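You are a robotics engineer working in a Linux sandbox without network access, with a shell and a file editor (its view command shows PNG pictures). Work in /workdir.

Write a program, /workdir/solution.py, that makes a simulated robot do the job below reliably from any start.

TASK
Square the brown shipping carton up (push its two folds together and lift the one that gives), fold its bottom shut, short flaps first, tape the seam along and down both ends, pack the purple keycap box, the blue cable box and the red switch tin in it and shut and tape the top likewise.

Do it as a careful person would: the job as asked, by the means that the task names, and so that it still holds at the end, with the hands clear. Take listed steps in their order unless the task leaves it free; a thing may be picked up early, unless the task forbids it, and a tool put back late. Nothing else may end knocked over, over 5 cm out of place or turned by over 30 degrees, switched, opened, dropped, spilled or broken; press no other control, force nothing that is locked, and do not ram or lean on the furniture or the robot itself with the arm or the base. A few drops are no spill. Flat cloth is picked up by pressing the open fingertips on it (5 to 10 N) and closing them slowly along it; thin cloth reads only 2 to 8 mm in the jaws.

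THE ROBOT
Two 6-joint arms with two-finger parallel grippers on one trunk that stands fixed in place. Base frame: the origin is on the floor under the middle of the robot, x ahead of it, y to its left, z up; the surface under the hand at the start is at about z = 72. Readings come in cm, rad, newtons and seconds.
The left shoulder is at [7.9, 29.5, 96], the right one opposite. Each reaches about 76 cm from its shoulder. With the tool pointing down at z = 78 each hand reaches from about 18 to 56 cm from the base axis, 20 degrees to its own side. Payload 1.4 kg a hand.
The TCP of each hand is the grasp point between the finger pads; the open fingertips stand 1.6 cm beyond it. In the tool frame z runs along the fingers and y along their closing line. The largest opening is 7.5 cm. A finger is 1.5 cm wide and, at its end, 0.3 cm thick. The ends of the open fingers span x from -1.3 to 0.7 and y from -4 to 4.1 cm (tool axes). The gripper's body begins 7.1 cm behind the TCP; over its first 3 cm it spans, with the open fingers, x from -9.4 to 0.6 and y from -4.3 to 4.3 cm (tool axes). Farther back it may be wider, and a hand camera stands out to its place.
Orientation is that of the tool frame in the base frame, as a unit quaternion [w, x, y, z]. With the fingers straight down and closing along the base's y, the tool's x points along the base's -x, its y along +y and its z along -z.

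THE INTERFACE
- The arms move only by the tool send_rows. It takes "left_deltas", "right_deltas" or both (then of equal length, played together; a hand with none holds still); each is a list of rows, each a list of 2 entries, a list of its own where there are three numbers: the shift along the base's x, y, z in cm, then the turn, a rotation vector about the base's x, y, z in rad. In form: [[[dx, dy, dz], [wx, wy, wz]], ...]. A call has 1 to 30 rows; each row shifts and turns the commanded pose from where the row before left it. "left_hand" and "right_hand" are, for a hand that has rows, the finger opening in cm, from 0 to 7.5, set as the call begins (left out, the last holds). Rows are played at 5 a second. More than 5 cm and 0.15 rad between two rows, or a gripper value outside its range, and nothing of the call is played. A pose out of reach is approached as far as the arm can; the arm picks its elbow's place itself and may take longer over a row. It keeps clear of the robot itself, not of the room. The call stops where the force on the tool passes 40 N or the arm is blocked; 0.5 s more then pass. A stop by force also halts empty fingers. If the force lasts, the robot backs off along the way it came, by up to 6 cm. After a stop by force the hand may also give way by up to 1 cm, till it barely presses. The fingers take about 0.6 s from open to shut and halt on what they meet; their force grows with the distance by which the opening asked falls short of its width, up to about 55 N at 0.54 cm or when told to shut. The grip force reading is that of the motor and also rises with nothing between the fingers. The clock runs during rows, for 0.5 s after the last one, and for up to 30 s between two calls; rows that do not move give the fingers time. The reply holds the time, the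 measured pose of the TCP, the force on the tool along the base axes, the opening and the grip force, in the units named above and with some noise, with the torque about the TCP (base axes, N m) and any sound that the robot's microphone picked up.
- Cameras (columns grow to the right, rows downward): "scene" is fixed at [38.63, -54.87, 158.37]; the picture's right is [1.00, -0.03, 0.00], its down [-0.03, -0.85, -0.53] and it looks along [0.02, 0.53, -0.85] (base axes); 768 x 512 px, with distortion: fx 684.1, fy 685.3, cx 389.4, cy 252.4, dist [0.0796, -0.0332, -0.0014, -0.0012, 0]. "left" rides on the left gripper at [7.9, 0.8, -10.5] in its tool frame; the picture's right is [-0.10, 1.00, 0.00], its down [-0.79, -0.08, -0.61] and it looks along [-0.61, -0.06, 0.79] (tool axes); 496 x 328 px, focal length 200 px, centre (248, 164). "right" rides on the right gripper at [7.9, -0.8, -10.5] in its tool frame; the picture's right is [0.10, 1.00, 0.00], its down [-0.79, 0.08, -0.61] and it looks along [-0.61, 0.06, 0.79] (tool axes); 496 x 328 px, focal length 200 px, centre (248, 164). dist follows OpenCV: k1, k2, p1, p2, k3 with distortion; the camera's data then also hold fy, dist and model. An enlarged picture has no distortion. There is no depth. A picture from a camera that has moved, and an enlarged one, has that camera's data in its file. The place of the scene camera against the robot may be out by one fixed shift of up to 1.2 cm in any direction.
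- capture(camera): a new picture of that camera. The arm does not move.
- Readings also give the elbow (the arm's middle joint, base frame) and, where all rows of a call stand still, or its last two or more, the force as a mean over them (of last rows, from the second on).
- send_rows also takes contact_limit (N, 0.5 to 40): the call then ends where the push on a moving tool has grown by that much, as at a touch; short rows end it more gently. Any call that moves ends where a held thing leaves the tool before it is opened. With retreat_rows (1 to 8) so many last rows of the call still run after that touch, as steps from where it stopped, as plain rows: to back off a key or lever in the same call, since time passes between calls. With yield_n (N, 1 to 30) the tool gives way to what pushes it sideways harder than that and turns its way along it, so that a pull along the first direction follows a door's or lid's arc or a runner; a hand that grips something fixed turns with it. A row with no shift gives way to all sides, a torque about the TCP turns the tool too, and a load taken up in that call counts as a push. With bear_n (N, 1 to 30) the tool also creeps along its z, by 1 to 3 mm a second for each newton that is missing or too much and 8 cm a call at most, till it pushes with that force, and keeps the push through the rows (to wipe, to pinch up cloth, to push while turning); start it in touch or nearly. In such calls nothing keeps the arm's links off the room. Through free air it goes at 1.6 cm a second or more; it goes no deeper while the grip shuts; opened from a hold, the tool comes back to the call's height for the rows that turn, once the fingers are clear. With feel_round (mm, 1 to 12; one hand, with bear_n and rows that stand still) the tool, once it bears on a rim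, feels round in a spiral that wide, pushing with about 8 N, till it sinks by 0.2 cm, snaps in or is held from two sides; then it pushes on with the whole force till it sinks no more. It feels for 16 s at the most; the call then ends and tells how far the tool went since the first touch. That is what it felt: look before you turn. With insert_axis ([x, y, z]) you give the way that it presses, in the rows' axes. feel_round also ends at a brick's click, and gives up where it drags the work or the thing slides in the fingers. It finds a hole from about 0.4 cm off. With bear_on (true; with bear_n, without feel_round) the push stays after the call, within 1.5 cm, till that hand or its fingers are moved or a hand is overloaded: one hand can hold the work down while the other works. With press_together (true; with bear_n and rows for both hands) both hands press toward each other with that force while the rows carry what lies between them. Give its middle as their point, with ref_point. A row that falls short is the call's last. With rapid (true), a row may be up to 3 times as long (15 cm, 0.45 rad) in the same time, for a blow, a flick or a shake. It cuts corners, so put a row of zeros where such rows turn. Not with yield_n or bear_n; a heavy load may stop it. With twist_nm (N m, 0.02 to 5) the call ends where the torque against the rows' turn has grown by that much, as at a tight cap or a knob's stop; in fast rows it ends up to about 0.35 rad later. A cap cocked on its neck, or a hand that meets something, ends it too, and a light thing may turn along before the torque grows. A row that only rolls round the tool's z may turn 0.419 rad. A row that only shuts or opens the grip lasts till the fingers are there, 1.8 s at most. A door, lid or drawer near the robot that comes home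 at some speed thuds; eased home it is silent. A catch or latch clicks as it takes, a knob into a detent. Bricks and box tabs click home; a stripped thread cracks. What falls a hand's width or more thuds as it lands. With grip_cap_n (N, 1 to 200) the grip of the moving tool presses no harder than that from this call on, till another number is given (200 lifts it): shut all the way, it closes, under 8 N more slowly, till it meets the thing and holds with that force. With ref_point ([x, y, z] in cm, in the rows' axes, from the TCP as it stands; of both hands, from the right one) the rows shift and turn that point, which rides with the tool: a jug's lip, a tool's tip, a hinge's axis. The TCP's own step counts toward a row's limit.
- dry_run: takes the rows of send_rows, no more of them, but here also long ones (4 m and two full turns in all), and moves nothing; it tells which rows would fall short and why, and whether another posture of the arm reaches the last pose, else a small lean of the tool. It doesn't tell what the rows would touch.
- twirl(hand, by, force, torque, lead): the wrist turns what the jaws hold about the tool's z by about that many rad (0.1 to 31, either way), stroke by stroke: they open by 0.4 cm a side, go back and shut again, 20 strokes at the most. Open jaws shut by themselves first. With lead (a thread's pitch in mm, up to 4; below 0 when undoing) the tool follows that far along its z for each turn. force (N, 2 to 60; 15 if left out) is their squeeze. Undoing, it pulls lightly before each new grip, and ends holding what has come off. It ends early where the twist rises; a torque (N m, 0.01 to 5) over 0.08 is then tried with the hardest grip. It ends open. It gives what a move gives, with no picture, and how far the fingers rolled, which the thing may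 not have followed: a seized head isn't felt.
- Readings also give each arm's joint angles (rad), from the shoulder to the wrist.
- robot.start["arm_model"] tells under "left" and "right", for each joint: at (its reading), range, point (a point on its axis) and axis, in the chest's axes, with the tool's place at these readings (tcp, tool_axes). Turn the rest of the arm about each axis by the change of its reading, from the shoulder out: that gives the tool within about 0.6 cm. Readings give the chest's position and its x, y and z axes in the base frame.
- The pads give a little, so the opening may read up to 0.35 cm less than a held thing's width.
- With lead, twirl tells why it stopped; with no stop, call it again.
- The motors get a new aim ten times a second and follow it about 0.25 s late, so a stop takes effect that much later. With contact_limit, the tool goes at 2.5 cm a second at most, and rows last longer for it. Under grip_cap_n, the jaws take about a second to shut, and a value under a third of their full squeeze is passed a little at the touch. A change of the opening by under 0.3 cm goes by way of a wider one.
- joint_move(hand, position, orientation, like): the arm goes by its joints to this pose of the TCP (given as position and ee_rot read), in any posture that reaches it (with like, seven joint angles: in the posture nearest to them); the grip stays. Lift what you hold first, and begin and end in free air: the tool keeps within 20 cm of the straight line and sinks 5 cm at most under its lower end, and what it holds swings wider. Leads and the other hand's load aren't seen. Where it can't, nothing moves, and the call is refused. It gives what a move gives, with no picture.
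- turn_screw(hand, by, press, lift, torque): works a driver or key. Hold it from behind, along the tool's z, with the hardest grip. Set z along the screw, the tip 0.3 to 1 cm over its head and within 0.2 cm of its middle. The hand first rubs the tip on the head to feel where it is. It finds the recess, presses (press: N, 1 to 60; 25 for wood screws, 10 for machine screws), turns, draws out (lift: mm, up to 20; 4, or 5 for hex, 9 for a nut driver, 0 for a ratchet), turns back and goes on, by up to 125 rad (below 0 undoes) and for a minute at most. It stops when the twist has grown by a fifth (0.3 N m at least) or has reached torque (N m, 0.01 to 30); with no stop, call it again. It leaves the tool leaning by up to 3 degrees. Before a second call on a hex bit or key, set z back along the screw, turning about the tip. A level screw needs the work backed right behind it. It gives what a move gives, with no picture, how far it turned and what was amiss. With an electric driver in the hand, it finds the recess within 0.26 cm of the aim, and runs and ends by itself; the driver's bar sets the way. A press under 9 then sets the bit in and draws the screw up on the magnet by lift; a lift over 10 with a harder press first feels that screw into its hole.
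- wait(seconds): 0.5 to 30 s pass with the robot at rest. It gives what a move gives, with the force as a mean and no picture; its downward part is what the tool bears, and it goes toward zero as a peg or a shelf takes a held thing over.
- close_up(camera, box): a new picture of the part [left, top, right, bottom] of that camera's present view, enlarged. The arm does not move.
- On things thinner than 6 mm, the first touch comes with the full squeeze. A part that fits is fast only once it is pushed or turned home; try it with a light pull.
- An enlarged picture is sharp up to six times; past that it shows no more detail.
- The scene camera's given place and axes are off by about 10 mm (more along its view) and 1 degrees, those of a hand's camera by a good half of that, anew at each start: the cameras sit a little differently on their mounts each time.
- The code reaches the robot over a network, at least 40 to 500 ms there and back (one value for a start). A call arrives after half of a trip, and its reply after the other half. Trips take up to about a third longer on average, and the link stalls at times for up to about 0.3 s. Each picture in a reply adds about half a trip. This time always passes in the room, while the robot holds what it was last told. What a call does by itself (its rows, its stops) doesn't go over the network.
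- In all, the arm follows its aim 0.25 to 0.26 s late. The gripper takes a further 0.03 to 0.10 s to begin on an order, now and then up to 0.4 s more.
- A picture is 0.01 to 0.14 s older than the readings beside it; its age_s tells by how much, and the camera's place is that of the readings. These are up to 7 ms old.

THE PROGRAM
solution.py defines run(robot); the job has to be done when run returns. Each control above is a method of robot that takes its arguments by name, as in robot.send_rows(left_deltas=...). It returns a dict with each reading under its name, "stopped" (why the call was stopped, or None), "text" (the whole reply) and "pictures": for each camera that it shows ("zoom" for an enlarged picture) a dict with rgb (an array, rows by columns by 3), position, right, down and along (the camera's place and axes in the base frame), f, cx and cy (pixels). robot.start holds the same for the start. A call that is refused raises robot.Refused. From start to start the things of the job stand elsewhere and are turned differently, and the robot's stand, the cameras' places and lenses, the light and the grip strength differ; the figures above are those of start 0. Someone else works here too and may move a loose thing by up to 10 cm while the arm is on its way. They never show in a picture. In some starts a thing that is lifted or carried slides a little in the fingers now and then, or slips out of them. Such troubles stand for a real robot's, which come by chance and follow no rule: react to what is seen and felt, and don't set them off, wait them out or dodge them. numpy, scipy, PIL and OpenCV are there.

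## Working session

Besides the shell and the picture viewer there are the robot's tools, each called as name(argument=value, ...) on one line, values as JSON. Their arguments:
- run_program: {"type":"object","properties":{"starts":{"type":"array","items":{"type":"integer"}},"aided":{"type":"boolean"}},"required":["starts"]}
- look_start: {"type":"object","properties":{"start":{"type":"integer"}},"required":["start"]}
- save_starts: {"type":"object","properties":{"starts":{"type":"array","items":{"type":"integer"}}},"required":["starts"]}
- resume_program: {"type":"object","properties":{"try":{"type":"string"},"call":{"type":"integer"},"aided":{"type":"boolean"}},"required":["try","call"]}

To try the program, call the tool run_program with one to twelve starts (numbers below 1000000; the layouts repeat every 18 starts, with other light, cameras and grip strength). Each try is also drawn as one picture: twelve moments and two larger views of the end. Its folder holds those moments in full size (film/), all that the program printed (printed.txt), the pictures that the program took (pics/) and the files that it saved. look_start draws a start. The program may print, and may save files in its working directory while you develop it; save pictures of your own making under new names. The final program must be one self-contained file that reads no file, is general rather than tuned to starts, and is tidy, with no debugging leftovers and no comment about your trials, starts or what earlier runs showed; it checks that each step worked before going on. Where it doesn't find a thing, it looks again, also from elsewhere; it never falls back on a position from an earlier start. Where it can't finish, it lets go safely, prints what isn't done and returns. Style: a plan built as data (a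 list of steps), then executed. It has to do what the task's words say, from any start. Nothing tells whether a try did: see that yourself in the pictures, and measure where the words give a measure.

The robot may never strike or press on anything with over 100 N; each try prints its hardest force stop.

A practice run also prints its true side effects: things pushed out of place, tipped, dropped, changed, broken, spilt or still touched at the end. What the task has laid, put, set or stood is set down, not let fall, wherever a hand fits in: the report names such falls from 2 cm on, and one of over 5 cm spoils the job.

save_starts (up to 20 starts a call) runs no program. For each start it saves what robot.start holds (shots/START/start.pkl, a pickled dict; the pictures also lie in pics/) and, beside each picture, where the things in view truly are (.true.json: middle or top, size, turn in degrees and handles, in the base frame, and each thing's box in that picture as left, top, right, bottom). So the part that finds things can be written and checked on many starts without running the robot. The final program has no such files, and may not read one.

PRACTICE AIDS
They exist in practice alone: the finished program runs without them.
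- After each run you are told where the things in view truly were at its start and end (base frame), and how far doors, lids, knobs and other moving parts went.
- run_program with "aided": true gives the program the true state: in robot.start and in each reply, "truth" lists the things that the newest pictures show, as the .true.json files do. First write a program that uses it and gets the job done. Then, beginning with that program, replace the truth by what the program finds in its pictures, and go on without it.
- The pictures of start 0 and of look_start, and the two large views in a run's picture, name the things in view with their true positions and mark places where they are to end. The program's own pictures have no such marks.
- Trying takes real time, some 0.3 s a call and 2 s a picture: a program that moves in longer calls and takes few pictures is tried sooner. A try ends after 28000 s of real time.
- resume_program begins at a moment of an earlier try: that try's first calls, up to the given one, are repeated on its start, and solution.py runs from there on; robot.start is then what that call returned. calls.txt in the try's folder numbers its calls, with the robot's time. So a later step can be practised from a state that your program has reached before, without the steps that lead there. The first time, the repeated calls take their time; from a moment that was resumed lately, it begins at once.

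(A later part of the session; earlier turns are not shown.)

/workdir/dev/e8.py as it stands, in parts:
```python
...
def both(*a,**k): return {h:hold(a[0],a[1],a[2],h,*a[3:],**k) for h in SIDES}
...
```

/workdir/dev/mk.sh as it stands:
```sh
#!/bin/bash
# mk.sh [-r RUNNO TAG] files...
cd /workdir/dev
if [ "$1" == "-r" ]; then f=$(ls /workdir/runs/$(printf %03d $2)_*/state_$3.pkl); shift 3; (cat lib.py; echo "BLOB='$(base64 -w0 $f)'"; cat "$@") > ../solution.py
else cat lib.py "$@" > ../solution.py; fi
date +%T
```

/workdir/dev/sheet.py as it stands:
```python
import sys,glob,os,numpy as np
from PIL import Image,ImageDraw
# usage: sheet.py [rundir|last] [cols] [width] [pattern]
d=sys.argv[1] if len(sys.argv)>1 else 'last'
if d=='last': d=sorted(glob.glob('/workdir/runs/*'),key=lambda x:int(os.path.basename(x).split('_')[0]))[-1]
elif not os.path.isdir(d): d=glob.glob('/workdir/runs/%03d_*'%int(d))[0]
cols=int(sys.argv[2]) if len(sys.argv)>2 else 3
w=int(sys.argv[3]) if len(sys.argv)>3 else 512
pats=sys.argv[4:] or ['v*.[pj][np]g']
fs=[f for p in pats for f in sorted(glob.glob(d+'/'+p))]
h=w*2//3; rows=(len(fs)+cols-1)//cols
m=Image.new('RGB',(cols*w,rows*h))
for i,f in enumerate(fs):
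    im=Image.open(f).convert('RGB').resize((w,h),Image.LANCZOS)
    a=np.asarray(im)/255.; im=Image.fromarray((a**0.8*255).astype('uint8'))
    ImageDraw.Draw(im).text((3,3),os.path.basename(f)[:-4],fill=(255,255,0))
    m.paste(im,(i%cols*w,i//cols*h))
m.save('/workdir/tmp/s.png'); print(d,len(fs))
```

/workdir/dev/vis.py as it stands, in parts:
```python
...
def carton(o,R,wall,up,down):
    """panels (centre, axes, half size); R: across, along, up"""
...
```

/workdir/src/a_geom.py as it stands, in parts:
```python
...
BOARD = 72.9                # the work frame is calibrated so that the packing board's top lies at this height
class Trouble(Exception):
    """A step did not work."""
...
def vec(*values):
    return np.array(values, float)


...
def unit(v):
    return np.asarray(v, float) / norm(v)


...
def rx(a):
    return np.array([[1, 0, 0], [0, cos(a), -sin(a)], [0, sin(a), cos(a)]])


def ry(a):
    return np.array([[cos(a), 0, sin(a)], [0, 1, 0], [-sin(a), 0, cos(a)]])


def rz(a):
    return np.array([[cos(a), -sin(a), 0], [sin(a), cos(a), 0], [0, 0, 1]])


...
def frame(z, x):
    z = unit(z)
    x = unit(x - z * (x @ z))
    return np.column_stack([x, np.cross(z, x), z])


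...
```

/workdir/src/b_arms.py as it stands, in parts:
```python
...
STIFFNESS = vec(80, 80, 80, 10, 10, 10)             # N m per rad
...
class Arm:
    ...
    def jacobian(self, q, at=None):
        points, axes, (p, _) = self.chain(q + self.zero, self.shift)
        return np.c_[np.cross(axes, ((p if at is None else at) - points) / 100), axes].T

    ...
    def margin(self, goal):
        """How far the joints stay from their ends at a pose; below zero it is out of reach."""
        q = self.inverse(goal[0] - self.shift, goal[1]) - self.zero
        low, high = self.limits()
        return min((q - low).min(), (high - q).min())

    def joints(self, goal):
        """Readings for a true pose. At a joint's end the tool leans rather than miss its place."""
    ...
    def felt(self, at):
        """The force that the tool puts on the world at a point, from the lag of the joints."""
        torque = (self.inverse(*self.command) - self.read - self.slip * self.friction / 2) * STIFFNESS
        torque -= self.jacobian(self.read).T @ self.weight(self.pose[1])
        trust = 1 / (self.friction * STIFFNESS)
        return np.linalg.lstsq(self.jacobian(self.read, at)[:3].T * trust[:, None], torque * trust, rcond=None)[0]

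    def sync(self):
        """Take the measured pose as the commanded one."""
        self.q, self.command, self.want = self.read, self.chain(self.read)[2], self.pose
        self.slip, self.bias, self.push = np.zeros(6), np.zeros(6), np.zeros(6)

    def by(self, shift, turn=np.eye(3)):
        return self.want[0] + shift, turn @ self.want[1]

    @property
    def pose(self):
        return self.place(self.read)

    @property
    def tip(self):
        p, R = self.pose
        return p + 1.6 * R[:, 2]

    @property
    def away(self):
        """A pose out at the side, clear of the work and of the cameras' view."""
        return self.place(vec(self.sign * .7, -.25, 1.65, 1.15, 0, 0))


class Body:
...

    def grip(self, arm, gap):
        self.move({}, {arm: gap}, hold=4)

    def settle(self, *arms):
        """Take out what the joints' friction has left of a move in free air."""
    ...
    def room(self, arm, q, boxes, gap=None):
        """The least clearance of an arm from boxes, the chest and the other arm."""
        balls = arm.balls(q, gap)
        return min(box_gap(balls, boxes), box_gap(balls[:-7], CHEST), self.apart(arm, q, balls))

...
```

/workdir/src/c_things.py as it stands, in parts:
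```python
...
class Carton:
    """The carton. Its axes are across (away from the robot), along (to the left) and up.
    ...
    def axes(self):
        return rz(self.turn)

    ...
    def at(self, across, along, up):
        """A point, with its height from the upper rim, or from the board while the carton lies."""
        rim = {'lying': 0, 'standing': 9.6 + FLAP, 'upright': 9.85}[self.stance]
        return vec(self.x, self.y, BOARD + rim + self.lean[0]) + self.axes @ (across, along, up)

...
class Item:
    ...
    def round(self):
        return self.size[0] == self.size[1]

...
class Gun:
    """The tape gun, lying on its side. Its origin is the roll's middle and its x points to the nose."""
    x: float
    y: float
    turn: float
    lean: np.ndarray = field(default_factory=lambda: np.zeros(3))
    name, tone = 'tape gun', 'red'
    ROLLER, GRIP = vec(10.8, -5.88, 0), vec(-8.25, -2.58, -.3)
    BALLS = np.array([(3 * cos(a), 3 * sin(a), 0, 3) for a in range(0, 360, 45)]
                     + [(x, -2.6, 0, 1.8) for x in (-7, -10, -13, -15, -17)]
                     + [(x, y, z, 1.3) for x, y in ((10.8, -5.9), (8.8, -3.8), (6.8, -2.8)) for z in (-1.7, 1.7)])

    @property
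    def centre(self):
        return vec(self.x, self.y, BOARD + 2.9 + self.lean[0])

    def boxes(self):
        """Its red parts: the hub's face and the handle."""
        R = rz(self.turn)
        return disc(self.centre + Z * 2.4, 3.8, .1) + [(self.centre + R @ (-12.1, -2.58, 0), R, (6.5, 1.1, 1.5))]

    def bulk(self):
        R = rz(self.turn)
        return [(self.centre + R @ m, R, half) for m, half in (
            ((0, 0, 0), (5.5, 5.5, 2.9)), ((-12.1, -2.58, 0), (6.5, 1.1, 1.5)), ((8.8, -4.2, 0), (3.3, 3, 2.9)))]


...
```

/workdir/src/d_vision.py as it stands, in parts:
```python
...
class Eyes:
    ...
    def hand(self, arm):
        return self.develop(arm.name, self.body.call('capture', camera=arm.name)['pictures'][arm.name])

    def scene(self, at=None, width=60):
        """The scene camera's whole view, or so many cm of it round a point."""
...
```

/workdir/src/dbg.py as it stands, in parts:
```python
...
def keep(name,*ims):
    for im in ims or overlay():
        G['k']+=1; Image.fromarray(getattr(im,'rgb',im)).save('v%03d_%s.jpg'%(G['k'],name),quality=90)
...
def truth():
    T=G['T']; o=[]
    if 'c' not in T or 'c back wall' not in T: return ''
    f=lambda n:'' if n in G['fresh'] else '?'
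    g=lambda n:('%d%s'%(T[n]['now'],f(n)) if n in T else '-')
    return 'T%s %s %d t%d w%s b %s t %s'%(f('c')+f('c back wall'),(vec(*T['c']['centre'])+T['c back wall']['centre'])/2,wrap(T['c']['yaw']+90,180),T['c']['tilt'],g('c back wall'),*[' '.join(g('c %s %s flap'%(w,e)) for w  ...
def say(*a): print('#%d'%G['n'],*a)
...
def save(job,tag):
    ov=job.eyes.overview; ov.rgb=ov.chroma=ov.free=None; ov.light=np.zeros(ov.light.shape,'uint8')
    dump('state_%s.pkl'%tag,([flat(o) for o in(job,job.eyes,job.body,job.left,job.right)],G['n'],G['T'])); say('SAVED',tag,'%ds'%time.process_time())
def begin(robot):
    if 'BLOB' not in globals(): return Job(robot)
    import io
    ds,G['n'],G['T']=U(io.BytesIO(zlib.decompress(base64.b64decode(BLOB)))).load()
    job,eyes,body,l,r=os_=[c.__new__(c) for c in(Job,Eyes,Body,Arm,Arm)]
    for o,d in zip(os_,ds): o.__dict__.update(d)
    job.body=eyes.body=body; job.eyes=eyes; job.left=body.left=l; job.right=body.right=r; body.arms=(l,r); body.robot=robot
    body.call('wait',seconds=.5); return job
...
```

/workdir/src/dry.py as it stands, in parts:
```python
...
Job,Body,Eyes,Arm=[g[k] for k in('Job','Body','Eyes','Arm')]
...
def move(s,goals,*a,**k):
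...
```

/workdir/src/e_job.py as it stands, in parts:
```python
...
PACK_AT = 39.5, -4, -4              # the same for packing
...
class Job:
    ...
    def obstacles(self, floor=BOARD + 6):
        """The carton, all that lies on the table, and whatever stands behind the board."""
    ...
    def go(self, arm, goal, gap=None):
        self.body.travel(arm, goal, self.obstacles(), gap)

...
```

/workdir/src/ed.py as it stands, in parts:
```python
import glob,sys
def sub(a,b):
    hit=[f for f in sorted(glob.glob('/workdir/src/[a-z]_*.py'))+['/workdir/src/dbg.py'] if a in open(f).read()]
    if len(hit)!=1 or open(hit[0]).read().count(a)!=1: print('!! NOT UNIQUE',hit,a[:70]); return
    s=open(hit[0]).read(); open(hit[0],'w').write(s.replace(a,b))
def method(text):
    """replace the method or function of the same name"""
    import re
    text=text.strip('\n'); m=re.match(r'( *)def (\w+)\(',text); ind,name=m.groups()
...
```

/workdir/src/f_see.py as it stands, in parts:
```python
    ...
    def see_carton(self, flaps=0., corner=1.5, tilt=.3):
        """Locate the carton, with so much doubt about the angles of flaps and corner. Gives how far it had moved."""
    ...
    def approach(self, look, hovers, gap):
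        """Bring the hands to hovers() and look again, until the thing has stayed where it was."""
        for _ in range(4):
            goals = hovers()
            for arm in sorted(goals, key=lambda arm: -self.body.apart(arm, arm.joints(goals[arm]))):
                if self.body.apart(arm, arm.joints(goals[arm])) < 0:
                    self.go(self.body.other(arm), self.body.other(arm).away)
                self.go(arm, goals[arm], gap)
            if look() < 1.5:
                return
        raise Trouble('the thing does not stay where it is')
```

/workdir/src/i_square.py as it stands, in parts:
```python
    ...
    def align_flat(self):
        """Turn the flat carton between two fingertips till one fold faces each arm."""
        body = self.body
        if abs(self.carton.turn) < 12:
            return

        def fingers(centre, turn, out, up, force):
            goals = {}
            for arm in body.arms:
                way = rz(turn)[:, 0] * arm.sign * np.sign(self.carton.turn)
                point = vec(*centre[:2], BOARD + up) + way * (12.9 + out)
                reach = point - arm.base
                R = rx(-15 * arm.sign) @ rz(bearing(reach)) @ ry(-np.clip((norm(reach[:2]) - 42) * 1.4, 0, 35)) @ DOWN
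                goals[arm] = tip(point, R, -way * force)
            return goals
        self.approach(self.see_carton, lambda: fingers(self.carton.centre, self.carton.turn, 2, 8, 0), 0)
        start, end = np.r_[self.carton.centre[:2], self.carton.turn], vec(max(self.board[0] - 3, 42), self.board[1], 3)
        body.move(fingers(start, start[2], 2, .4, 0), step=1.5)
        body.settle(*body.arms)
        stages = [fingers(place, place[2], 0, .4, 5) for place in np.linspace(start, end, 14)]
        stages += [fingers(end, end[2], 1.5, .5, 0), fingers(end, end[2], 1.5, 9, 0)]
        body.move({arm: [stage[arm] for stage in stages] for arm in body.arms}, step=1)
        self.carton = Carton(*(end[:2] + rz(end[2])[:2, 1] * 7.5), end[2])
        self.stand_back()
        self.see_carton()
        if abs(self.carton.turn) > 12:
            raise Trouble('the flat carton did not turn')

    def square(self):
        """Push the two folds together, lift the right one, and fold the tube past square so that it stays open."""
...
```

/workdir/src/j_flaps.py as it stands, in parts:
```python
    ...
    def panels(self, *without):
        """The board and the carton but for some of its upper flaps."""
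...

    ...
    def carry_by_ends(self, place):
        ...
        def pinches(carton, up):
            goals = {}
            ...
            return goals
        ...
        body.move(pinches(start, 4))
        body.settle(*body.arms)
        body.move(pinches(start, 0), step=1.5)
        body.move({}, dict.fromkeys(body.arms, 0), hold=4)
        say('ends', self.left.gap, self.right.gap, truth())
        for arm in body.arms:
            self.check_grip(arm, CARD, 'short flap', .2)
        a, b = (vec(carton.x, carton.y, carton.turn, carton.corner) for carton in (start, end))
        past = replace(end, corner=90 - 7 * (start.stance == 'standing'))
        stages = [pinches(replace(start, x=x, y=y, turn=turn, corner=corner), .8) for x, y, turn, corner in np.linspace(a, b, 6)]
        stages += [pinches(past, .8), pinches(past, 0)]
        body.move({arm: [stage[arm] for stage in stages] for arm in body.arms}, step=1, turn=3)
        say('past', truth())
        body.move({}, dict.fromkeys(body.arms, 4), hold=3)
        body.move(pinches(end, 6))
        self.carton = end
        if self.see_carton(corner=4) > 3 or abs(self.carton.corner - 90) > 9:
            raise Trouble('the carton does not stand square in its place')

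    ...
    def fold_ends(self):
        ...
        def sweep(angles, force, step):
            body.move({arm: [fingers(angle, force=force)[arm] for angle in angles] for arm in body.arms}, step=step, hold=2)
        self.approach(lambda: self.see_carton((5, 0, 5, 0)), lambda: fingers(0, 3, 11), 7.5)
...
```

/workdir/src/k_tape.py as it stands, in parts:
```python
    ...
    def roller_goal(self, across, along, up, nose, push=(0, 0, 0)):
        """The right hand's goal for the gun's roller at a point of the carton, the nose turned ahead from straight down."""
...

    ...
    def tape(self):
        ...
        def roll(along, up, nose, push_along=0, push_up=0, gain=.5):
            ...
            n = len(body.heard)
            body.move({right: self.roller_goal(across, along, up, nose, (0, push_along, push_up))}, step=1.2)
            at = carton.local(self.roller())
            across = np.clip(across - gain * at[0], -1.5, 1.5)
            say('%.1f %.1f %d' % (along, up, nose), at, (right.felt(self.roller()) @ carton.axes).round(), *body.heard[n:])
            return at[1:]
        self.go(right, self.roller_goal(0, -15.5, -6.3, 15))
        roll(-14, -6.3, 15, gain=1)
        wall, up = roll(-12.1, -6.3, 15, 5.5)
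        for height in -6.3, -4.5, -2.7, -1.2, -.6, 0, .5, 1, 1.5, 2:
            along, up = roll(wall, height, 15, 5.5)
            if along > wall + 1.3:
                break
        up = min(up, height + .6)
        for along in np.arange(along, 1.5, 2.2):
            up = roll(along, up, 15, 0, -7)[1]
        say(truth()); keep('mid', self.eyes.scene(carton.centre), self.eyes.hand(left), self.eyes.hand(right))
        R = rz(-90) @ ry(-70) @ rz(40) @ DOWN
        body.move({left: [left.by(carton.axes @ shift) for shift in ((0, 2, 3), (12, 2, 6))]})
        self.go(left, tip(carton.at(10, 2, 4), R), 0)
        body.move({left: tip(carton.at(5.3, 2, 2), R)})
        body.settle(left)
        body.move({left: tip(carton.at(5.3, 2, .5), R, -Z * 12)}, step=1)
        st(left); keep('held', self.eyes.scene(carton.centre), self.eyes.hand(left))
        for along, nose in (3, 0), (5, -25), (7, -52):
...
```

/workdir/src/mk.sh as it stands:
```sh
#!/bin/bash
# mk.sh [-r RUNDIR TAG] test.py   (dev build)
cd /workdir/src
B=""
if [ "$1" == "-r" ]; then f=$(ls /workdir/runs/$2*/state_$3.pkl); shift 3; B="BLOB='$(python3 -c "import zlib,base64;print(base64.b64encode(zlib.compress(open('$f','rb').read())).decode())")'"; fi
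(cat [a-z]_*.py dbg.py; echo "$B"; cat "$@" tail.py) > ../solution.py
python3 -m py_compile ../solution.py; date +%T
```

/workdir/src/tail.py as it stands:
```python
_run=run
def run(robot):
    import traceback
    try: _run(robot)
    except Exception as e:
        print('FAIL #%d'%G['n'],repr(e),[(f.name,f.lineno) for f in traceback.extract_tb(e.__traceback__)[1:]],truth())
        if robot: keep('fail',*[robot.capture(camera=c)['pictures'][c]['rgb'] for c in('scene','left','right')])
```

resume_program(try="runs/047_start0", call=241, aided=true)

```text
start 0: the program ran to its end; ended at 680 s after 56 calls; force stops 0; side effects: none; picture: runs/048_start0/film.png
truly, at the start (base frame, cm): brown shipping carton middle [34.6, -6.6, 73.1], turned -4.0 degrees; purple keycap box middle [26.4, 23.6, 74.4], turned -135.0 degrees; brown shipping carton inside top [34.2, -10.8, 80.7], turned -4.0 degrees; blue cable box middle [37.0, 18.3, 74.7], turned -94.0 degrees; red switch tin middle [52.0, 24.0, 75.0], turned 99.0 degrees; brown shipping carton left wall middle [31.6, -6.4, 73.7], turned to 2.0 degrees (shut 90.0, open 0.0); brown shipping carton left bottom flap middle [30.9, -14.6, 73.7], turned to 0.0 degrees (shut 90.0, open 0.0); brown shipping carton left top flap middle [32.2, 1.8, 73.7], turned to 0.0 degrees (shut 90.0, open 0.0); brown shipping carton front bottom flap middle [33.9, -15.2, 73.1], turned to 0.0 degrees (shut 90.0, open 0.0); packing board middle [36.2, -11.7, 72.4], turned -90.0 degrees; brown shipping carton front top flap middle [35.2, 2.0, 73.1], turned to 0.0 degrees (shut 90.0, open 0.0); brown shipping carton back wall middle [49.5, -7.8, 74.0], turned to 178.0 degrees (shut 90.0, open 0.0); brown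 shipping carton back bottom flap middle [48.8, -16.4, 74.0], turned to 0.0 degrees (shut 90.0, open 0.0); brown shipping carton back top flap middle [50.2, 0.8, 74.0], turned to 0.0 degrees (shut 90.0, open 0.0); red tape gun middle [34.7, -40.5, 75.8], turned 5.0 degrees; folded purple t-shirt middle [29.5, 59.9, 75.1], turned -89.0 degrees
truly, at the end (base frame, cm): brown shipping carton middle [40.4, -21.3, 85.3], turned -45.0 degrees; purple keycap box middle [26.4, 23.6, 74.4], turned -135.0 degrees; brown shipping carton inside top [45.8, -15.9, 89.5], turned -45.0 degrees; blue cable box middle [52.2, 36.5, 73.8], turned -89.0 degrees; red switch tin middle [52.0, 24.0, 75.0], turned 99.0 degrees; red tape gun middle [38.2, -46.2, 75.8], turned 45.0 degrees; folded purple t-shirt middle [29.5, 59.9, 75.1], turned -89.0 degrees; folded purple t-shirt middle [29.2, 60.2, 73.0], turned -91.0 degrees; brown shipping carton front bottom flap middle [43.1, -18.6, 90.1], turned to 90.2 degrees (shut 90.0, open 0.0); brown shipping carton right bottom flap middle [50.7, -20.8, 89.7], turned to 90.0 degrees (shut 90.0, open 0.0); brown shipping carton right wall middle [53.4, -23.4, 85.3], turned to 90.1 degrees (shut 90.0, open 0.0); brown shipping carton front top flap middle [40.4, -21.3, 76.7], turned to -0.5 degrees (shut 90.0, open 0.0); brown shipping carton left bottom flap middle [41.0, -11.0, 89.7], turned to 90.0 degrees (shut 90.0, open 0.0)
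truly, parts that move: brown shipping carton left wall turns from 90 (shut) to 0 (open) degrees: 2 at the start, 2 to 96.1 on the way, 90.1 at the end; brown shipping carton left bottom flap turns from 90 (shut) to 0 (open) degrees: 0 at the start, -1.2 to 137.5 on the way, 90 at the end; brown shipping carton left top flap turns from 90 (shut) to 0 (open) degrees: 0 at the start, -0.8 to 0 on the way, -0.6 at the end; brown shipping carton front bottom flap turns from 90 (shut) to 0 (open) degrees: 0 at the start, -1.9 to 90.3 on the way, 90.2 at the end; brown shipping carton front top flap turns from 90 (shut) to 0 (open) degrees: 0 at the start, -2.3 to 1.7 on the way, -0.5 at the end; brown shipping carton back wall turns from 90 (shut) to 0 (open) degrees: 178 at the start, 83.9 to 178 on the way, 89.9 at the end; brown shipping carton back bottom flap turns from 90 (shut) to 0 (open) degrees: 0 at the start, -0.6 to 90.3 on the way, 90.3 at the end; brown shipping carton back top flap turns from 90 (shut) to 0 (open) degrees: 0 at the start, -1.4 to 4 on the way, 1.7 at the end
#245 -14.0 -6.3 15 [ -0.1 -14.   -6.9] [ 1. -0. -1.]
#246 -12.1 -6.3 15 [ -0.2 -12.   -6.8] [ 2.  6. -1.]
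#247 -12.0 -6.3 15 [ -0.2 -12.   -6.9] [ 2.  6. -1.]
#248 -12.0 -4.5 15 [  0.1 -12.   -4.7] [1. 5. 0.] rip
#249 -12.0 -2.7 15 [  0.1 -12.1  -3.6] [-0.  5.  0.] rip
#250 -12.0 -1.2 15 [  0.2 -12.1  -1.7] [-0.  5.  0.] rip
#251 -12.0 -0.6 15 [  0.1 -12.1  -1.3] [-0.  5.  1.]
#252 -12.0 0.0 15 [  0.1 -12.1  -1. ] [-1.  5.  1.]
#253 -12.0 0.5 15 [  0.  -11.5   0.4] [-0.  5.  0.] rip
#254 -12.0 1.0 15 [-0.8 -7.   2.2] [ 2.  2. -1.]
#255 -7.0 1.6 15 [-1.1 -4.   0.8] [ 3. -1. -7.]
  [256] heard: snap, rip
#256 -4.8 0.8 15 [ 0.4 -3.7  0.6] [ 2.  0. -8.] snap rip
#257 -2.6 0.6 15 [ 0.8 -3.1  0.6] [ 1.  1. -9.]
#258 -0.4 0.6 15 [ 0.6 -1.7  0.7] [ 2.  1. -8.] rip
#258 T [ 45.8 -15.7  85.3] 45 t90 w89 b 90 90 90 90 t 0? 3 0 -1
#266  l [46.9 -9.9 90.8] err [-0.5 -0.1 -0.3] [-0. -0. -1.] felt [ -0.1   1.9 -11.4] gap 0.0
#269 3.0 0.7 0 [0.2 2.2 0.8] [ 1.  0. -8.] rip
#270 5.0 0.8 -25 [0.1 4.6 1. ] [-4.  2. -1.] rip rip
#271 7.0 1.0 -52 [-0.4  6.3  0.9] [-3.  4. -2.]
#272 8.8 0.9 -52 [-0.3  7.9  0.9] [-3.  4. -3.] rip
#273 9.6 0.9 -52 [-0.3  8.7  0.9] [-2.  3. -4.] rip
#274 10.4 0.9 -52 [-0.2  9.4  0.9] [-3.  3. -4.]
#275 11.2 0.9 -52 [-0.4 12.  -1.4] [-0.  0. -1.]
#276 12.0 -1.1 -52 [-0.2 11.5 -1.8] [-2.  1.  4.]
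#277 11.5 -1.1 -52 [-0.1 10.9 -1.6] [ 1. -6.  1.] rip
#278 10.9 -2.6 -52 [ 0.7 10.8 -2.2] [ 2. -8. -2.] rip
#279 10.8 -4.1 -52 [ 0.9 10.8 -3.5] [ 1. -6. -2.]
#280 10.8 -5.6 -52 [ 0.8 10.8 -4.7] [-3. -4.  0.] rip
#281 10.8 -6.9 -52 [ 0.3 10.8 -6.2] [-3. -3.  0.]
#282 12.8 -6.1 -52 [-0.8 12.6 -6.4] [-2.  2.  1.]
#282 T [ 45.8 -15.9  85.3] 45 t90 w89 b 90 90 90 90 t 0 1 0 0
#285 15.0 0.0 -45 [-0.1 14.9 -0.3] [-3.  2.  1.]
  [286] heard: snap
#286 14.0 7.0 -20 [ 0.1 13.9  6.6] [-4.  1.  5.] snap
#287 SAVED m 1s
#297 see [ 45.4 -16.6  85.5] 44 w89 [90. 90. 90. 90.] 0.94 183 T? [ 45.8 -15.9  85.3] 45 t90 w89? b 90 90? 90 90 t 0? 1? 0? 0
#297 SAVED n 1s
```

```bash
cd /workdir; python3 dev/sheet.py last 3 600
```

```text
/workdir/runs/048_start0 8
```

View /workdir/tmp/s.png

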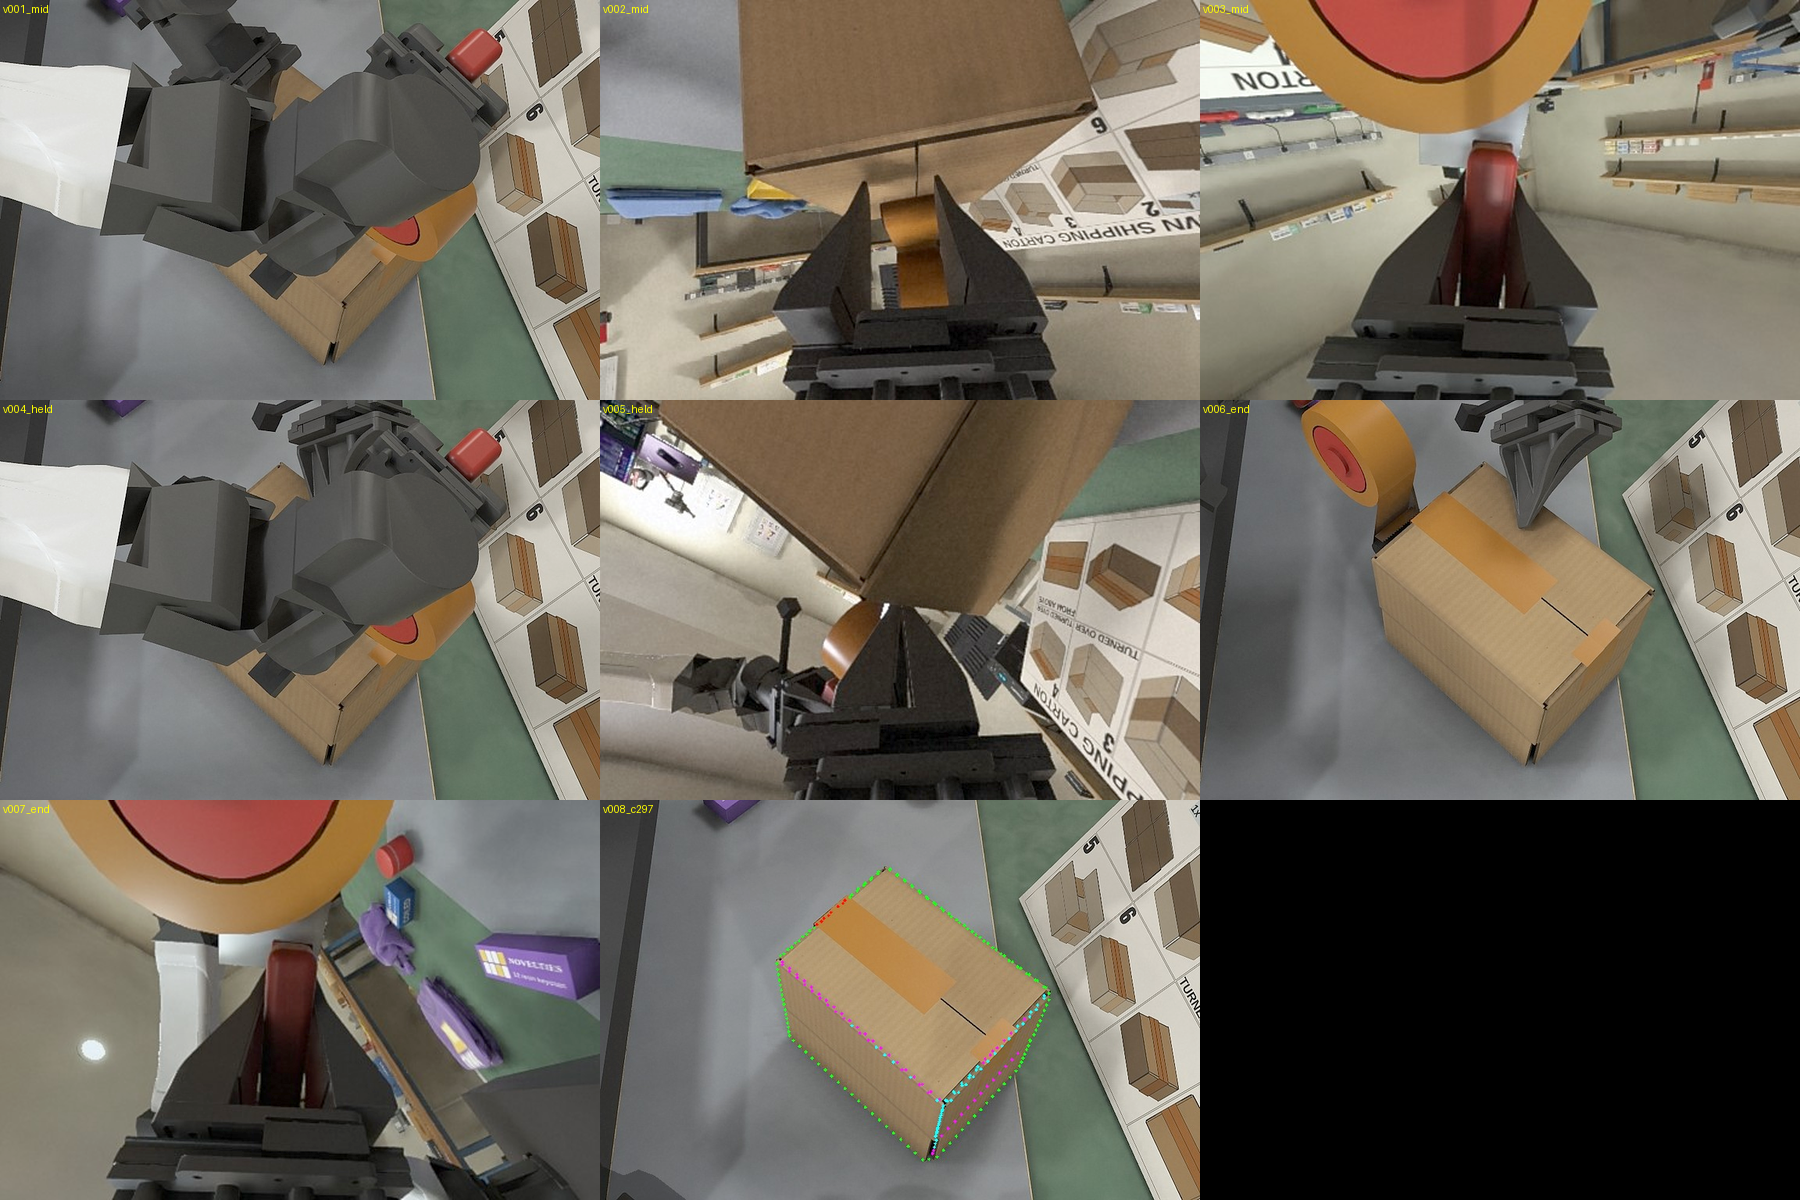

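```bash
cd /workdir/src; cat > t3.py <<'EOF'
def run(robot):
    job=begin(robot); a=job.right; np.set_printoptions(precision=2)
    for st_ in('standing','upright'):
      job.carton.stance=st_
      for s,z,n in((-12,-6,15),(-12,0,15),(-12,0,0),(-12,0,-10),(-12,-6,30),(-12,0,30),(-12,-6,40),(0,1,-10),(10,1,-52),(12,-5,-52)):
        g=job.roller_goal(0,s,z,n); q=a.joints(g); J=job.carton.axes.T@a.jacobian(q,job.carton.at(0,s,z))[:3]
        C=J@np.diag(100/STIFFNESS)@J.T; print(s,z,n,'m%.2f'%a.margin(g),q,np.diag(C),C[1,2].round(2),C[0,1].round(2),'fr',np.abs(J)@a.friction*100)
    print(a.friction*1000)
EOF
./mk.sh -r 047 l t3.py; python3 dry.py
cat > t2.py <<'EOF'
def view(job,arm,point,d,up=Z,dist=22):
    best=None
    for a in range(-180,180,15):
        R=frame(-unit(d),up)@rz(a)@frame(Eyes.SIGHT,X).T; g=point-R@(Eyes.SIGHT*dist+Eyes.LENS),R
        m=min(arm.margin(g)*10,job.body.room(arm,arm.joints(g),job.obstacles()))
        if best is None or m>best[0]: best=m,g
    job.go(arm,best[1],7.5); keep('view',job.eyes.hand(arm)); job.go(arm,arm.away)
def run(robot):
    job=begin(robot); c=job.carton
    keep('s',job.eyes.scene(c.at(0,-8,-3),22))
    view(job,job.left,c.at(0,10.5,-2),c.axes@(0,1,.8)); view(job,job.right,c.at(0,-10.5,-2),c.axes@(-.9,-.6,.7))
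EOF
./mk.sh -r 048 n t2.py; python3 dry.py; sed -n '1,/^def run/p' t2.py | head -n -1 >> dbg.py
```

```text
03:52:19
-12 -6 15 m0.49 [-0.26  0.58  1.31  0.39  1.04 -0.33] [0.46 1.86 0.54] 0.14 -0.22 fr [1.   2.05 1.69]
-12 0 15 m0.49 [-0.26  0.58  1.07  0.63  1.04 -0.33] [0.44 1.82 0.54] 0.18 -0.19 fr [0.88 1.86 1.69]
-12 0 0 m0.65 [-0.16  0.29  1.45  0.41  0.89 -0.43] [0.62 1.9  0.61] -0.25 -0.21 fr [1.05 1.91 1.82]
-12 0 -10 m0.77 [-0.08  0.12  1.67  0.28  0.76 -0.51] [0.75 1.82 0.78] -0.5 -0.17 fr [1.16 1.86 1.92]
-12 -6 30 m0.36 [-0.32  0.91  0.87  0.64  1.17 -0.22] [0.32 1.55 0.71] 0.48 -0.16 fr [0.81 1.87 1.69]
-12 0 30 m0.06 [-0.32  0.99  0.48  0.95  1.17 -0.22] [0.31 1.5  0.7 ] 0.53 -0.13 fr [0.7  1.65 1.67]
-12 -6 40 m-0.21 [-0.35  1.21  0.42  0.85  1.25 -0.13] [0.25 1.25 0.88] 0.61 -0.11 fr [0.67 1.66 1.74]
0 1 -10 m1.02 [ 0.19 -0.2   1.96  0.22  0.52 -0.37] [0.88 1.53 0.82] -0.42 -0.25 fr [1.18 1.62 1.85]
10 1 -52 m0.70 [ 1.27 -0.22  2.35 -0.25 -0.73 -0.73] [0.8  0.92 0.62] -0.22 0.63 fr [1.19 1.29 1.62]
12 -5 -52 m0.58 [ 1.33 -0.04  2.47 -0.53 -0.79 -0.7 ] [0.79 0.98 0.56] -0.21 0.67 fr [1.34 1.47 1.51]
-12 -6 15 m0.49 [-0.26  0.65  1.5   0.13  1.04 -0.33] [0.48 1.93 0.53] 0.09 -0.26 fr [1.12 2.26 1.66]
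-12 0 15 m0.49 [-0.26  0.59  1.36  0.34  1.04 -0.33] [0.46 1.87 0.54] 0.13 -0.23 fr [1.02 2.09 1.69]
-12 0 0 m0.65 [-0.16  0.32  1.71  0.12  0.89 -0.43] [0.64 1.96 0.6 ] -0.3 -0.24 fr [1.21 2.12 1.8 ]
-12 0 -10 m0.77 [-0.08  0.17  1.91 -0.01  0.76 -0.51] [0.78 1.87 0.77] -0.56 -0.22 fr [1.33 2.07 1.9 ]
-12 -6 30 m0.36 [-0.32  0.96  1.07  0.39  1.17 -0.22] [0.34 1.61 0.7 ] 0.44 -0.19 fr [0.93 2.09 1.68]
-12 0 30 m0.36 [-0.32  0.91  0.92  0.59  1.17 -0.22] [0.32 1.56 0.7 ] 0.48 -0.16 fr [0.84 1.91 1.69]
-12 -6 40 m0.24 [-0.35  1.23  0.66  0.62  1.25 -0.15] [0.26 1.31 0.9 ] 0.57 -0.13 fr [0.79 1.9  1.74]
0 1 -10 m0.83 [ 0.19 -0.16  2.22 -0.08  0.52 -0.37] [0.94 1.56 0.81] -0.47 -0.29 fr [1.41 1.77 1.84]
10 1 -52 m0.51 [ 1.27 -0.03  2.54 -0.62 -0.73 -0.73] [0.86 0.94 0.59] -0.2 0.67 fr [1.44 1.42 1.54]
12 -5 -52 m0.47 [ 1.33  0.24  2.58 -0.93 -0.79 -0.7 ] [0.86 1.   0.51] -0.21 0.71 fr [1.56 1.6  1.38]
[ 7.37 19.11 17.56 14.05 15.04 17.33]
03:52:20
```

resume_program(try="runs/048_start0", call=297, aided=true)

```text
start 0: the program ran to its end; ended at 708 s after 8 calls; force stops 0; side effects: none; picture: runs/049_start0/film.png
truly, at the start (base frame, cm): brown shipping carton middle [34.6, -6.6, 73.1], turned -4.0 degrees; purple keycap box middle [26.4, 23.6, 74.4], turned -135.0 degrees; brown shipping carton inside top [34.2, -10.8, 80.7], turned -4.0 degrees; blue cable box middle [37.0, 18.3, 74.7], turned -94.0 degrees; red switch tin middle [52.0, 24.0, 75.0], turned 99.0 degrees; brown shipping carton left wall middle [31.6, -6.4, 73.7], turned to 2.0 degrees (shut 90.0, open 0.0); brown shipping carton left bottom flap middle [30.9, -14.6, 73.7], turned to 0.0 degrees (shut 90.0, open 0.0); brown shipping carton left top flap middle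 [32.2, 1.8, 73.7], turned to 0.0 degrees (shut 90.0, open 0.0); brown shipping carton front bottom flap middle [33.9, -15.2, 73.1], turned to 0.0 degrees (shut 90.0, open 0.0); packing board middle [36.2, -11.7, 72.4], turned -90.0 degrees; brown shipping carton front top flap middle [35.2, 2.0, 73.1], turned to 0.0 degrees (shut 90.0, open 0.0); brown shipping carton back wall middle [49.5, -7.8, 74.0], turned to 178.0 degrees (shut 90.0, open 0.0); brown shipping carton back bottom flap middle [48.8, -16.4, 74.0], turned to 0.0 degrees (shut 90.0, open 0.0); brown shipping carton back top flap middle [50.2, 0.8, 74.0], turned to 0.0 degrees (shut 90.0, open 0.0); red tape gun middle [34.7, -40.5, 75.8], turned 5.0 degrees; folded purple t-shirt middle [29.5, 59.9, 75.1], turned -89.0 degrees
truly, at the end (base frame, cm): brown shipping carton middle [40.4, -21.3, 85.3], turned -45.0 degrees; purple keycap box middle [26.4, 23.6, 74.4], turned -135.0 degrees; brown shipping carton inside top [45.8, -15.9, 89.5], turned -45.0 degrees; blue cable box middle [52.2, 36.5, 73.8], turned -89.0 degrees; red switch tin middle [52.0, 24.0, 75.0], turned 99.0 degrees; red tape gun middle [37.5, -46.7, 75.8], turned 45.0 degrees; folded purple t-shirt middle [29.5, 59.9, 75.1], turned -89.0 degrees; folded purple t-shirt middle [29.2, 60.2, 73.0], turned -91.0 degrees; brown shipping carton front bottom flap middle [43.1, -18.6, 90.1], turned to 90.2 degrees (shut 90.0, open 0.0); brown shipping carton right bottom flap middle [50.7, -20.7, 89.7], turned to 90.0 degrees (shut 90.0, open 0.0); brown shipping carton right wall middle [53.4, -23.4, 85.3], turned to 90.1 degrees (shut 90.0, open 0.0); brown shipping carton left bottom flap middle [41.0, -11.0, 89.7], turned to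 90.0 degrees (shut 90.0, open 0.0); brown shipping carton front top flap middle [40.4, -21.3, 76.7], turned to -0.5 degrees (shut 90.0, open 0.0)
truly, parts that move: brown shipping carton left wall turns from 90 (shut) to 0 (open) degrees: 2 at the start, 2 to 90.2 on the way, 90.1 at the end; brown shipping carton left bottom flap turns from 90 (shut) to 0 (open) degrees: 0 at the start, 0 to 90 on the way, 90 at the end; brown shipping carton left top flap turns from 90 (shut) to 0 (open) degrees: 0 at the start, -0.6 to 0 on the way, -0.6 at the end; brown shipping carton front bottom flap turns from 90 (shut) to 0 (open) degrees: 0 at the start, 0 to 90.3 on the way, 90.2 at the end; brown shipping carton front top flap turns from 90 (shut) to 0 (open) degrees: 0 at the start, -2.3 to 1.4 on the way, -0.5 at the end; brown shipping carton back wall turns from 90 (shut) to 0 (open) degrees: 178 at the start, 89.8 to 178 on the way, 89.9 at the end; brown shipping carton back bottom flap turns from 90 (shut) to 0 (open) degrees: 0 at the start, 0 to 90.3 on the way, 90.3 at the end; brown shipping carton back top flap turns from 90 (shut) to 0 (open) degrees: 0 at the start, 0 to 4 on the way, 1.8 at the end
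```

```bash
cd /workdir; python3 dev/sheet.py last 3 600
```

```text
/workdir/runs/049_start0 3
```

View /workdir/tmp/s.png

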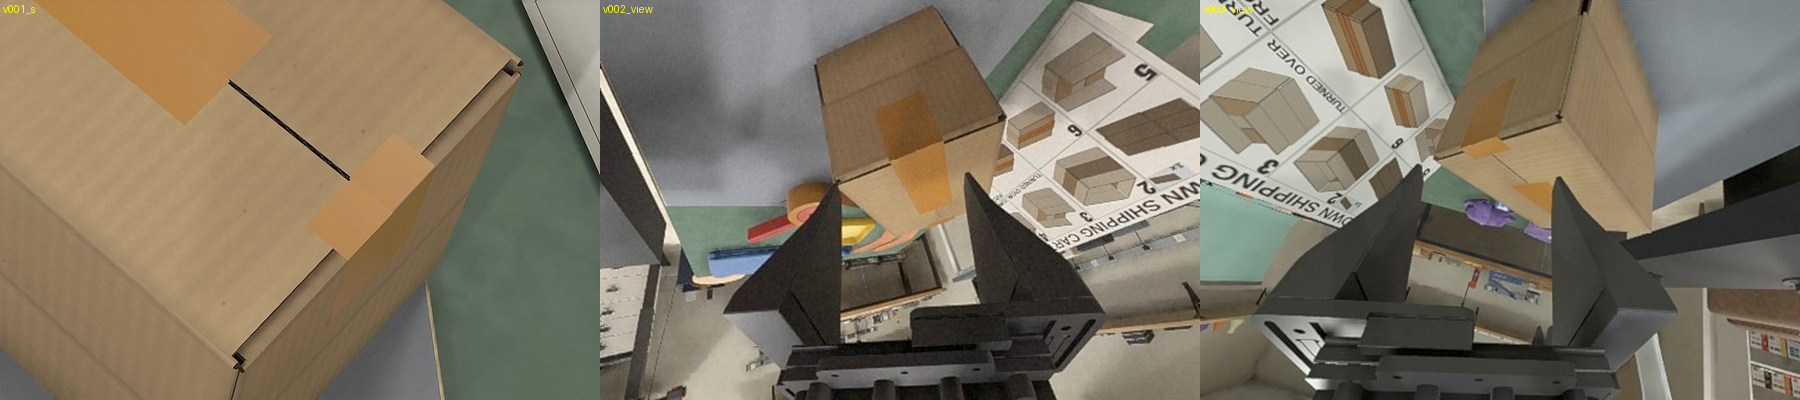

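```bash
cd /workdir/src
cat > /tmp/e.py <<'EOF'
from ed import *
sub('vec(10.8, -5.88, 0), vec','vec(10.1, -5.88, 0), vec')
sub('''        wall, up = roll(-12.1, -6.3, 15, 5.5)
        for height in -6.3, -4.5, -2.7, -1.2, -.6, 0, .5, 1, 1.5, 2:
            along, up = roll(wall, height, 15, 5.5)
            if along > wall + 1.3:
                break
        up = min(up, height + .6)
        for along in np.arange(along, 1.5, 2.2):
            up = roll(along, up, 15, 0, -7)[1]
''','''        wall = roll(-11.8, -6.3, 15, 5.5)[0]
        for up in -4.3, -2.3, -.4:
            roll(wall, up, 15, 5.5)
        for up, force in (-.4, 3), (.2, 3), (.2, 1.8), (.7, 1.8), (1.2, 1.8), (1.6, 1.8), (2, 1.8), (2.3, 2.2), (2.6, 2.6):
            along = roll(wall, up, 15, force)[0]
            if along > wall + 1.1:
                break
        else:
            raise Trouble('the roller did not get over the edge')
        up = 1.3
        for along in np.linspace(max(along, wall + 2), .5, 5):
            up = roll(along, up, 15, .5, -7)[1]
''')
sub('''        past = replace(end, corner=90 - 7 * (start.stance == 'standing'))
''','')
sub('''        stages += [pinches(past, .8), pinches(past, 0)]
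''','''        stages.append(pinches(end, 0))
''')
EOF
PYTHONPATH=. python3 /tmp/e.py
cat > l_pack.py <<'EOF'
    # ---- turning the carton over and packing it

    def turn_over(self):
        """Clamp the carton between its end walls, lift it, roll it over with the left hand and set it on its bottom."""
        body, left, right = self.body, self.left, self.right

        def hands(place, height, roll, force, out=0):
            axes, lean = rz(place[2]), np.interp(roll, (0, 60, 90, 120, 180), (35, 0, 0, -30, -38))
            holds = {left: axes @ ry(roll) @ rx(lean) @ frame(-Y, -Z), right: rz(place[2] / 2 - 15) @ rx(-35) @ frame(Y, -Z)}
            return {arm: tip(vec(*place[:2], BOARD + height) + axes[:, 1] * arm.sign * (10.7 + out), R,
                             -axes[:, 1] * arm.sign * force) for arm, R in holds.items()}

        def through(*stages):
            body.move({arm: [hands(*stage)[arm] for stage in stages] for arm in body.arms}, step=1.2, turn=5)
            say(stages[-1][1:], truth()[:45], (left.tip - right.tip) @ rz(stages[-1][0][2]), left.felt(left.tip), right.felt(right.tip))
        self.approach(self.see_carton, lambda: hands(self.carton.place, 10.8, 0, 0, 3), 7.5)
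        body.grip(right, 0)
        start, aloft = self.carton.place, vec(43, -8, 0)
        body.move(hands(start, 10.8, 0, 0, 1))
        body.settle(left, right)
        through((start, 10.8, 0, 2), (start, 10.8, 0, 14))
        through((start, 15.5, 0, 14))
        through(*[(place, 15.5, 0, 14) for place in np.linspace(start, aloft, 6)])
        for a in range(0, 180, 60):
            through(*[(aloft, 15.5, roll, 14) for roll in range(a + 15, a + 61, 15)])
            keep('roll', self.eyes.scene(self.carton.centre, 70))
        through((PACK_AT, 9, 180, 14), (PACK_AT, 6.3, 180, 14))
        through((PACK_AT, 6.3, 180, 0), (PACK_AT, 7, 180, 0, 4))
        self.carton = Carton(*PACK_AT, 'upright', 90)
        self.see_carton(3)

EOF
cat > /tmp/e.py <<'EOF'
from ed import *
sub('''    @property
    def axes(self):
        return rz(self.turn)
''','''    @property
    def place(self):
        return vec(self.x, self.y, self.turn)

    @property
    def axes(self):
        return rz(self.turn)
''')
EOF
PYTHONPATH=. python3 /tmp/e.py
cat > t2.py <<'EOF'
def run(robot):
    job=begin(robot)
    job.turn_over(); save(job,'o')
EOF
./mk.sh -r 048 n t2.py; python3 dry.py
```

```text
03:59:18
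('turn_over', 1630) right margin -0.33 [-0.14, 1.36, 0.31, 1.86, 0.93, -2.02]
('turn_over', 1632) right margin -0.17 [-0.12, 1.22, 0.59, 1.7, 0.93, -2.0]
('turn_over', 1633) right margin -0.46 [-0.12, 1.32, 0.21, 1.99, 0.93, -2.0]
('turn_over', 1634) right margin -0.46 [-0.12, 1.32, 0.21, 1.99, 0.93, -2.0]
```

```bash
cd /workdir/src; cat > t3.py <<'EOF'
def run(robot):
    job=begin(robot); a=job.right; res=[]
    for k in (0,.3,.5,.8):
     for y0 in (-60,-45,-30,-15,0):
      for lean in (0,-10,-20,-35):
       for roll in range(-180,180,30):
        if abs(45*k+y0-45)>62: continue
        m=[]
        for place,h,stance in(((47,-16,45),10.8,'standing'),((47,-16,45),15.5,'standing'),((45.5,-10,45),15.5,'standing'),((43,-8,0),15.5,'standing'),(PACK_AT,6.3,'upright')):
            job.carton=Carton(*place,stance,90); g=tip(vec(*place[:2],BOARD+h)-rz(place[2])[:,1]*11.7,rz(place[2]*k+y0)@rx(lean)@frame(Y,Z)@rz(roll))
            m.append(min(a.margin(g),job.body.room(a,a.joints(g),job.panels(),0)) if a.margin(g)>0 else -1)
        res.append((round(min(m),2),k,y0,lean,roll))
    for r in sorted(res,reverse=True)[:12]: print(r)
    for r in [r for r in sorted(res,reverse=True) if abs(45*r[1]+r[2]-45)<46][:8]: print(r)
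EOF
./mk.sh -r 048 n t3.py; python3 dry.py
```

```text
03:59:26
(np.float64(0.45), 0.3, -30, -35, -150)
(np.float64(0.43), 0, -15, -35, -150)
(np.float64(0.3), 0.3, -30, -20, -150)
(np.float64(0.3), 0, -15, -20, -120)
(np.float64(0.3), 0, -15, -20, -150)
(np.float64(0.29), 0, -15, -35, -120)
(np.float64(0.28), 0.3, -30, -20, -120)
(np.float64(0.28), 0.3, -30, -35, -120)
(np.float64(0.28), 0, -15, -20, -90)
(np.float64(0.27), 0.3, -30, -20, -90)
(np.float64(0.27), 0, -15, -20, -60)
(np.float64(0.26), 0.3, -30, -20, -60)
(-1, 0.8, 0, 0, 150)
(-1, 0.8, 0, 0, 120)
(-1, 0.8, 0, 0, 90)
(-1, 0.8, 0, 0, 60)
(-1, 0.8, 0, 0, 30)
(-1, 0.8, 0, 0, 0)
(-1, 0.8, 0, 0, -30)
(-1, 0.8, 0, 0, -60)
```

```bash
cd /workdir/src; cat > l_pack.py <<'EOF'
    # ---- moving the carton between both hands

    def clamp(self, place, height, force, out=0, roll=0):
        """Goals with the open left fingers and the shut right ones on the end walls of a carton at a place."""
        axes, lean = rz(place[2]), np.interp(roll, (0, 60, 90, 120, 180), (35, 0, 0, -30, -38))
        holds = {self.left: axes @ ry(roll) @ rx(lean) @ frame(-Y, -Z), self.right: rz(-15) @ rx(-35) @ frame(Y, Z) @ rz(-135)}
        return {arm: tip(vec(*place[:2], BOARD + height) + axes[:, 1] * arm.sign * (10.9 + out), R, -axes[:, 1] * arm.sign * force)
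                for arm, R in holds.items()}

    def close_in(self, height):
        """Bring both hands lightly against the end walls."""
        body = self.body
        self.approach(self.see_carton, lambda: self.clamp(self.carton.place, height, 0, 3.5), {self.left: 7.5, self.right: 0})
        body.move(self.clamp(self.carton.place, height, 0, 1))
        body.settle(*body.arms)
        body.move(self.clamp(self.carton.place, height, 5), step=.5)

    def slide_carton(self, place):
        """Slide the carton to a place once its short flaps keep it square."""
        height = 11 if self.carton.stance == 'standing' else 5.5
        self.close_in(height)
        self.body.both([self.clamp(at, height, 5) for at in np.linspace(self.carton.place, place, 8)]
                       + [self.clamp(place, height, 0), self.clamp(place, height, 0, 3.5)], step=1.2, turn=4)
        self.carton.x, self.carton.y, self.carton.turn = place
        if self.see_carton() > 3:
            raise Trouble('the carton did not slide to its place')

    def turn_over(self):
        """Clamp the carton between its end walls, lift it, roll it over with the left hand and set it on its bottom."""
        body, left, right = self.body, self.left, self.right

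        def through(*stages):
            body.both([self.clamp(*stage) for stage in stages], step=1.2, turn=5)
            say(stages[-1][1:], truth()[:45], (left.tip - right.tip) @ rz(stages[-1][0][2]), left.felt(left.tip), right.felt(right.tip))
        self.slide_carton((43, -8, 0))
        self.close_in(10.8)
        place = self.carton.place
        through((place, 10.8, 14))
        through((place, 15.5, 14))
        for a in range(0, 180, 60):
            through(*[(place, 15.5, 14, 0, roll) for roll in range(a + 15, a + 61, 15)])
            keep('roll', self.eyes.scene(self.carton.centre, 70))
        through((PACK_AT, 9, 14, 0, 180), (PACK_AT, 6.3, 14, 0, 180))
        through((PACK_AT, 6.3, 0, 0, 180), (PACK_AT, 7, 0, 4, 180))
        self.carton = Carton(*PACK_AT, 'upright', 90)
        self.see_carton(3)

EOF
cat > /tmp/e.py <<'EOF'
from ed import *
sub('''    def grip(self, arm, gap):''','''    def both(self, stages, **pace):
        """Move both arms through stages, each of which has a goal for either arm."""
        self.move({arm: [stage[arm] for stage in stages] for arm in self.arms}, **pace)

    def grip(self, arm, gap):''')
sub("self.go(arm, goals[arm], gap)","self.go(arm, goals[arm], gap[arm] if isinstance(gap, dict) else gap)")
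sub("body.move({arm: [stage[arm] for stage in stages] for arm in body.arms}, step=1, turn=3)","body.both(stages, step=1, turn=3)")
sub("body.move({arm: [stage[arm] for stage in stages] for arm in body.arms}, step=1)","body.both(stages, step=1)")
sub("body.move({arm: [fingers(angle, force=force)[arm] for angle in angles] for arm in body.arms}, step=step, hold=2)","body.both([fingers(angle, force=force) for angle in angles], step=step, hold=2)")
EOF
PYTHONPATH=. python3 /tmp/e.py; ./mk.sh -r 048 n t2.py; python3 dry.py
```

```text
03:59:43
```

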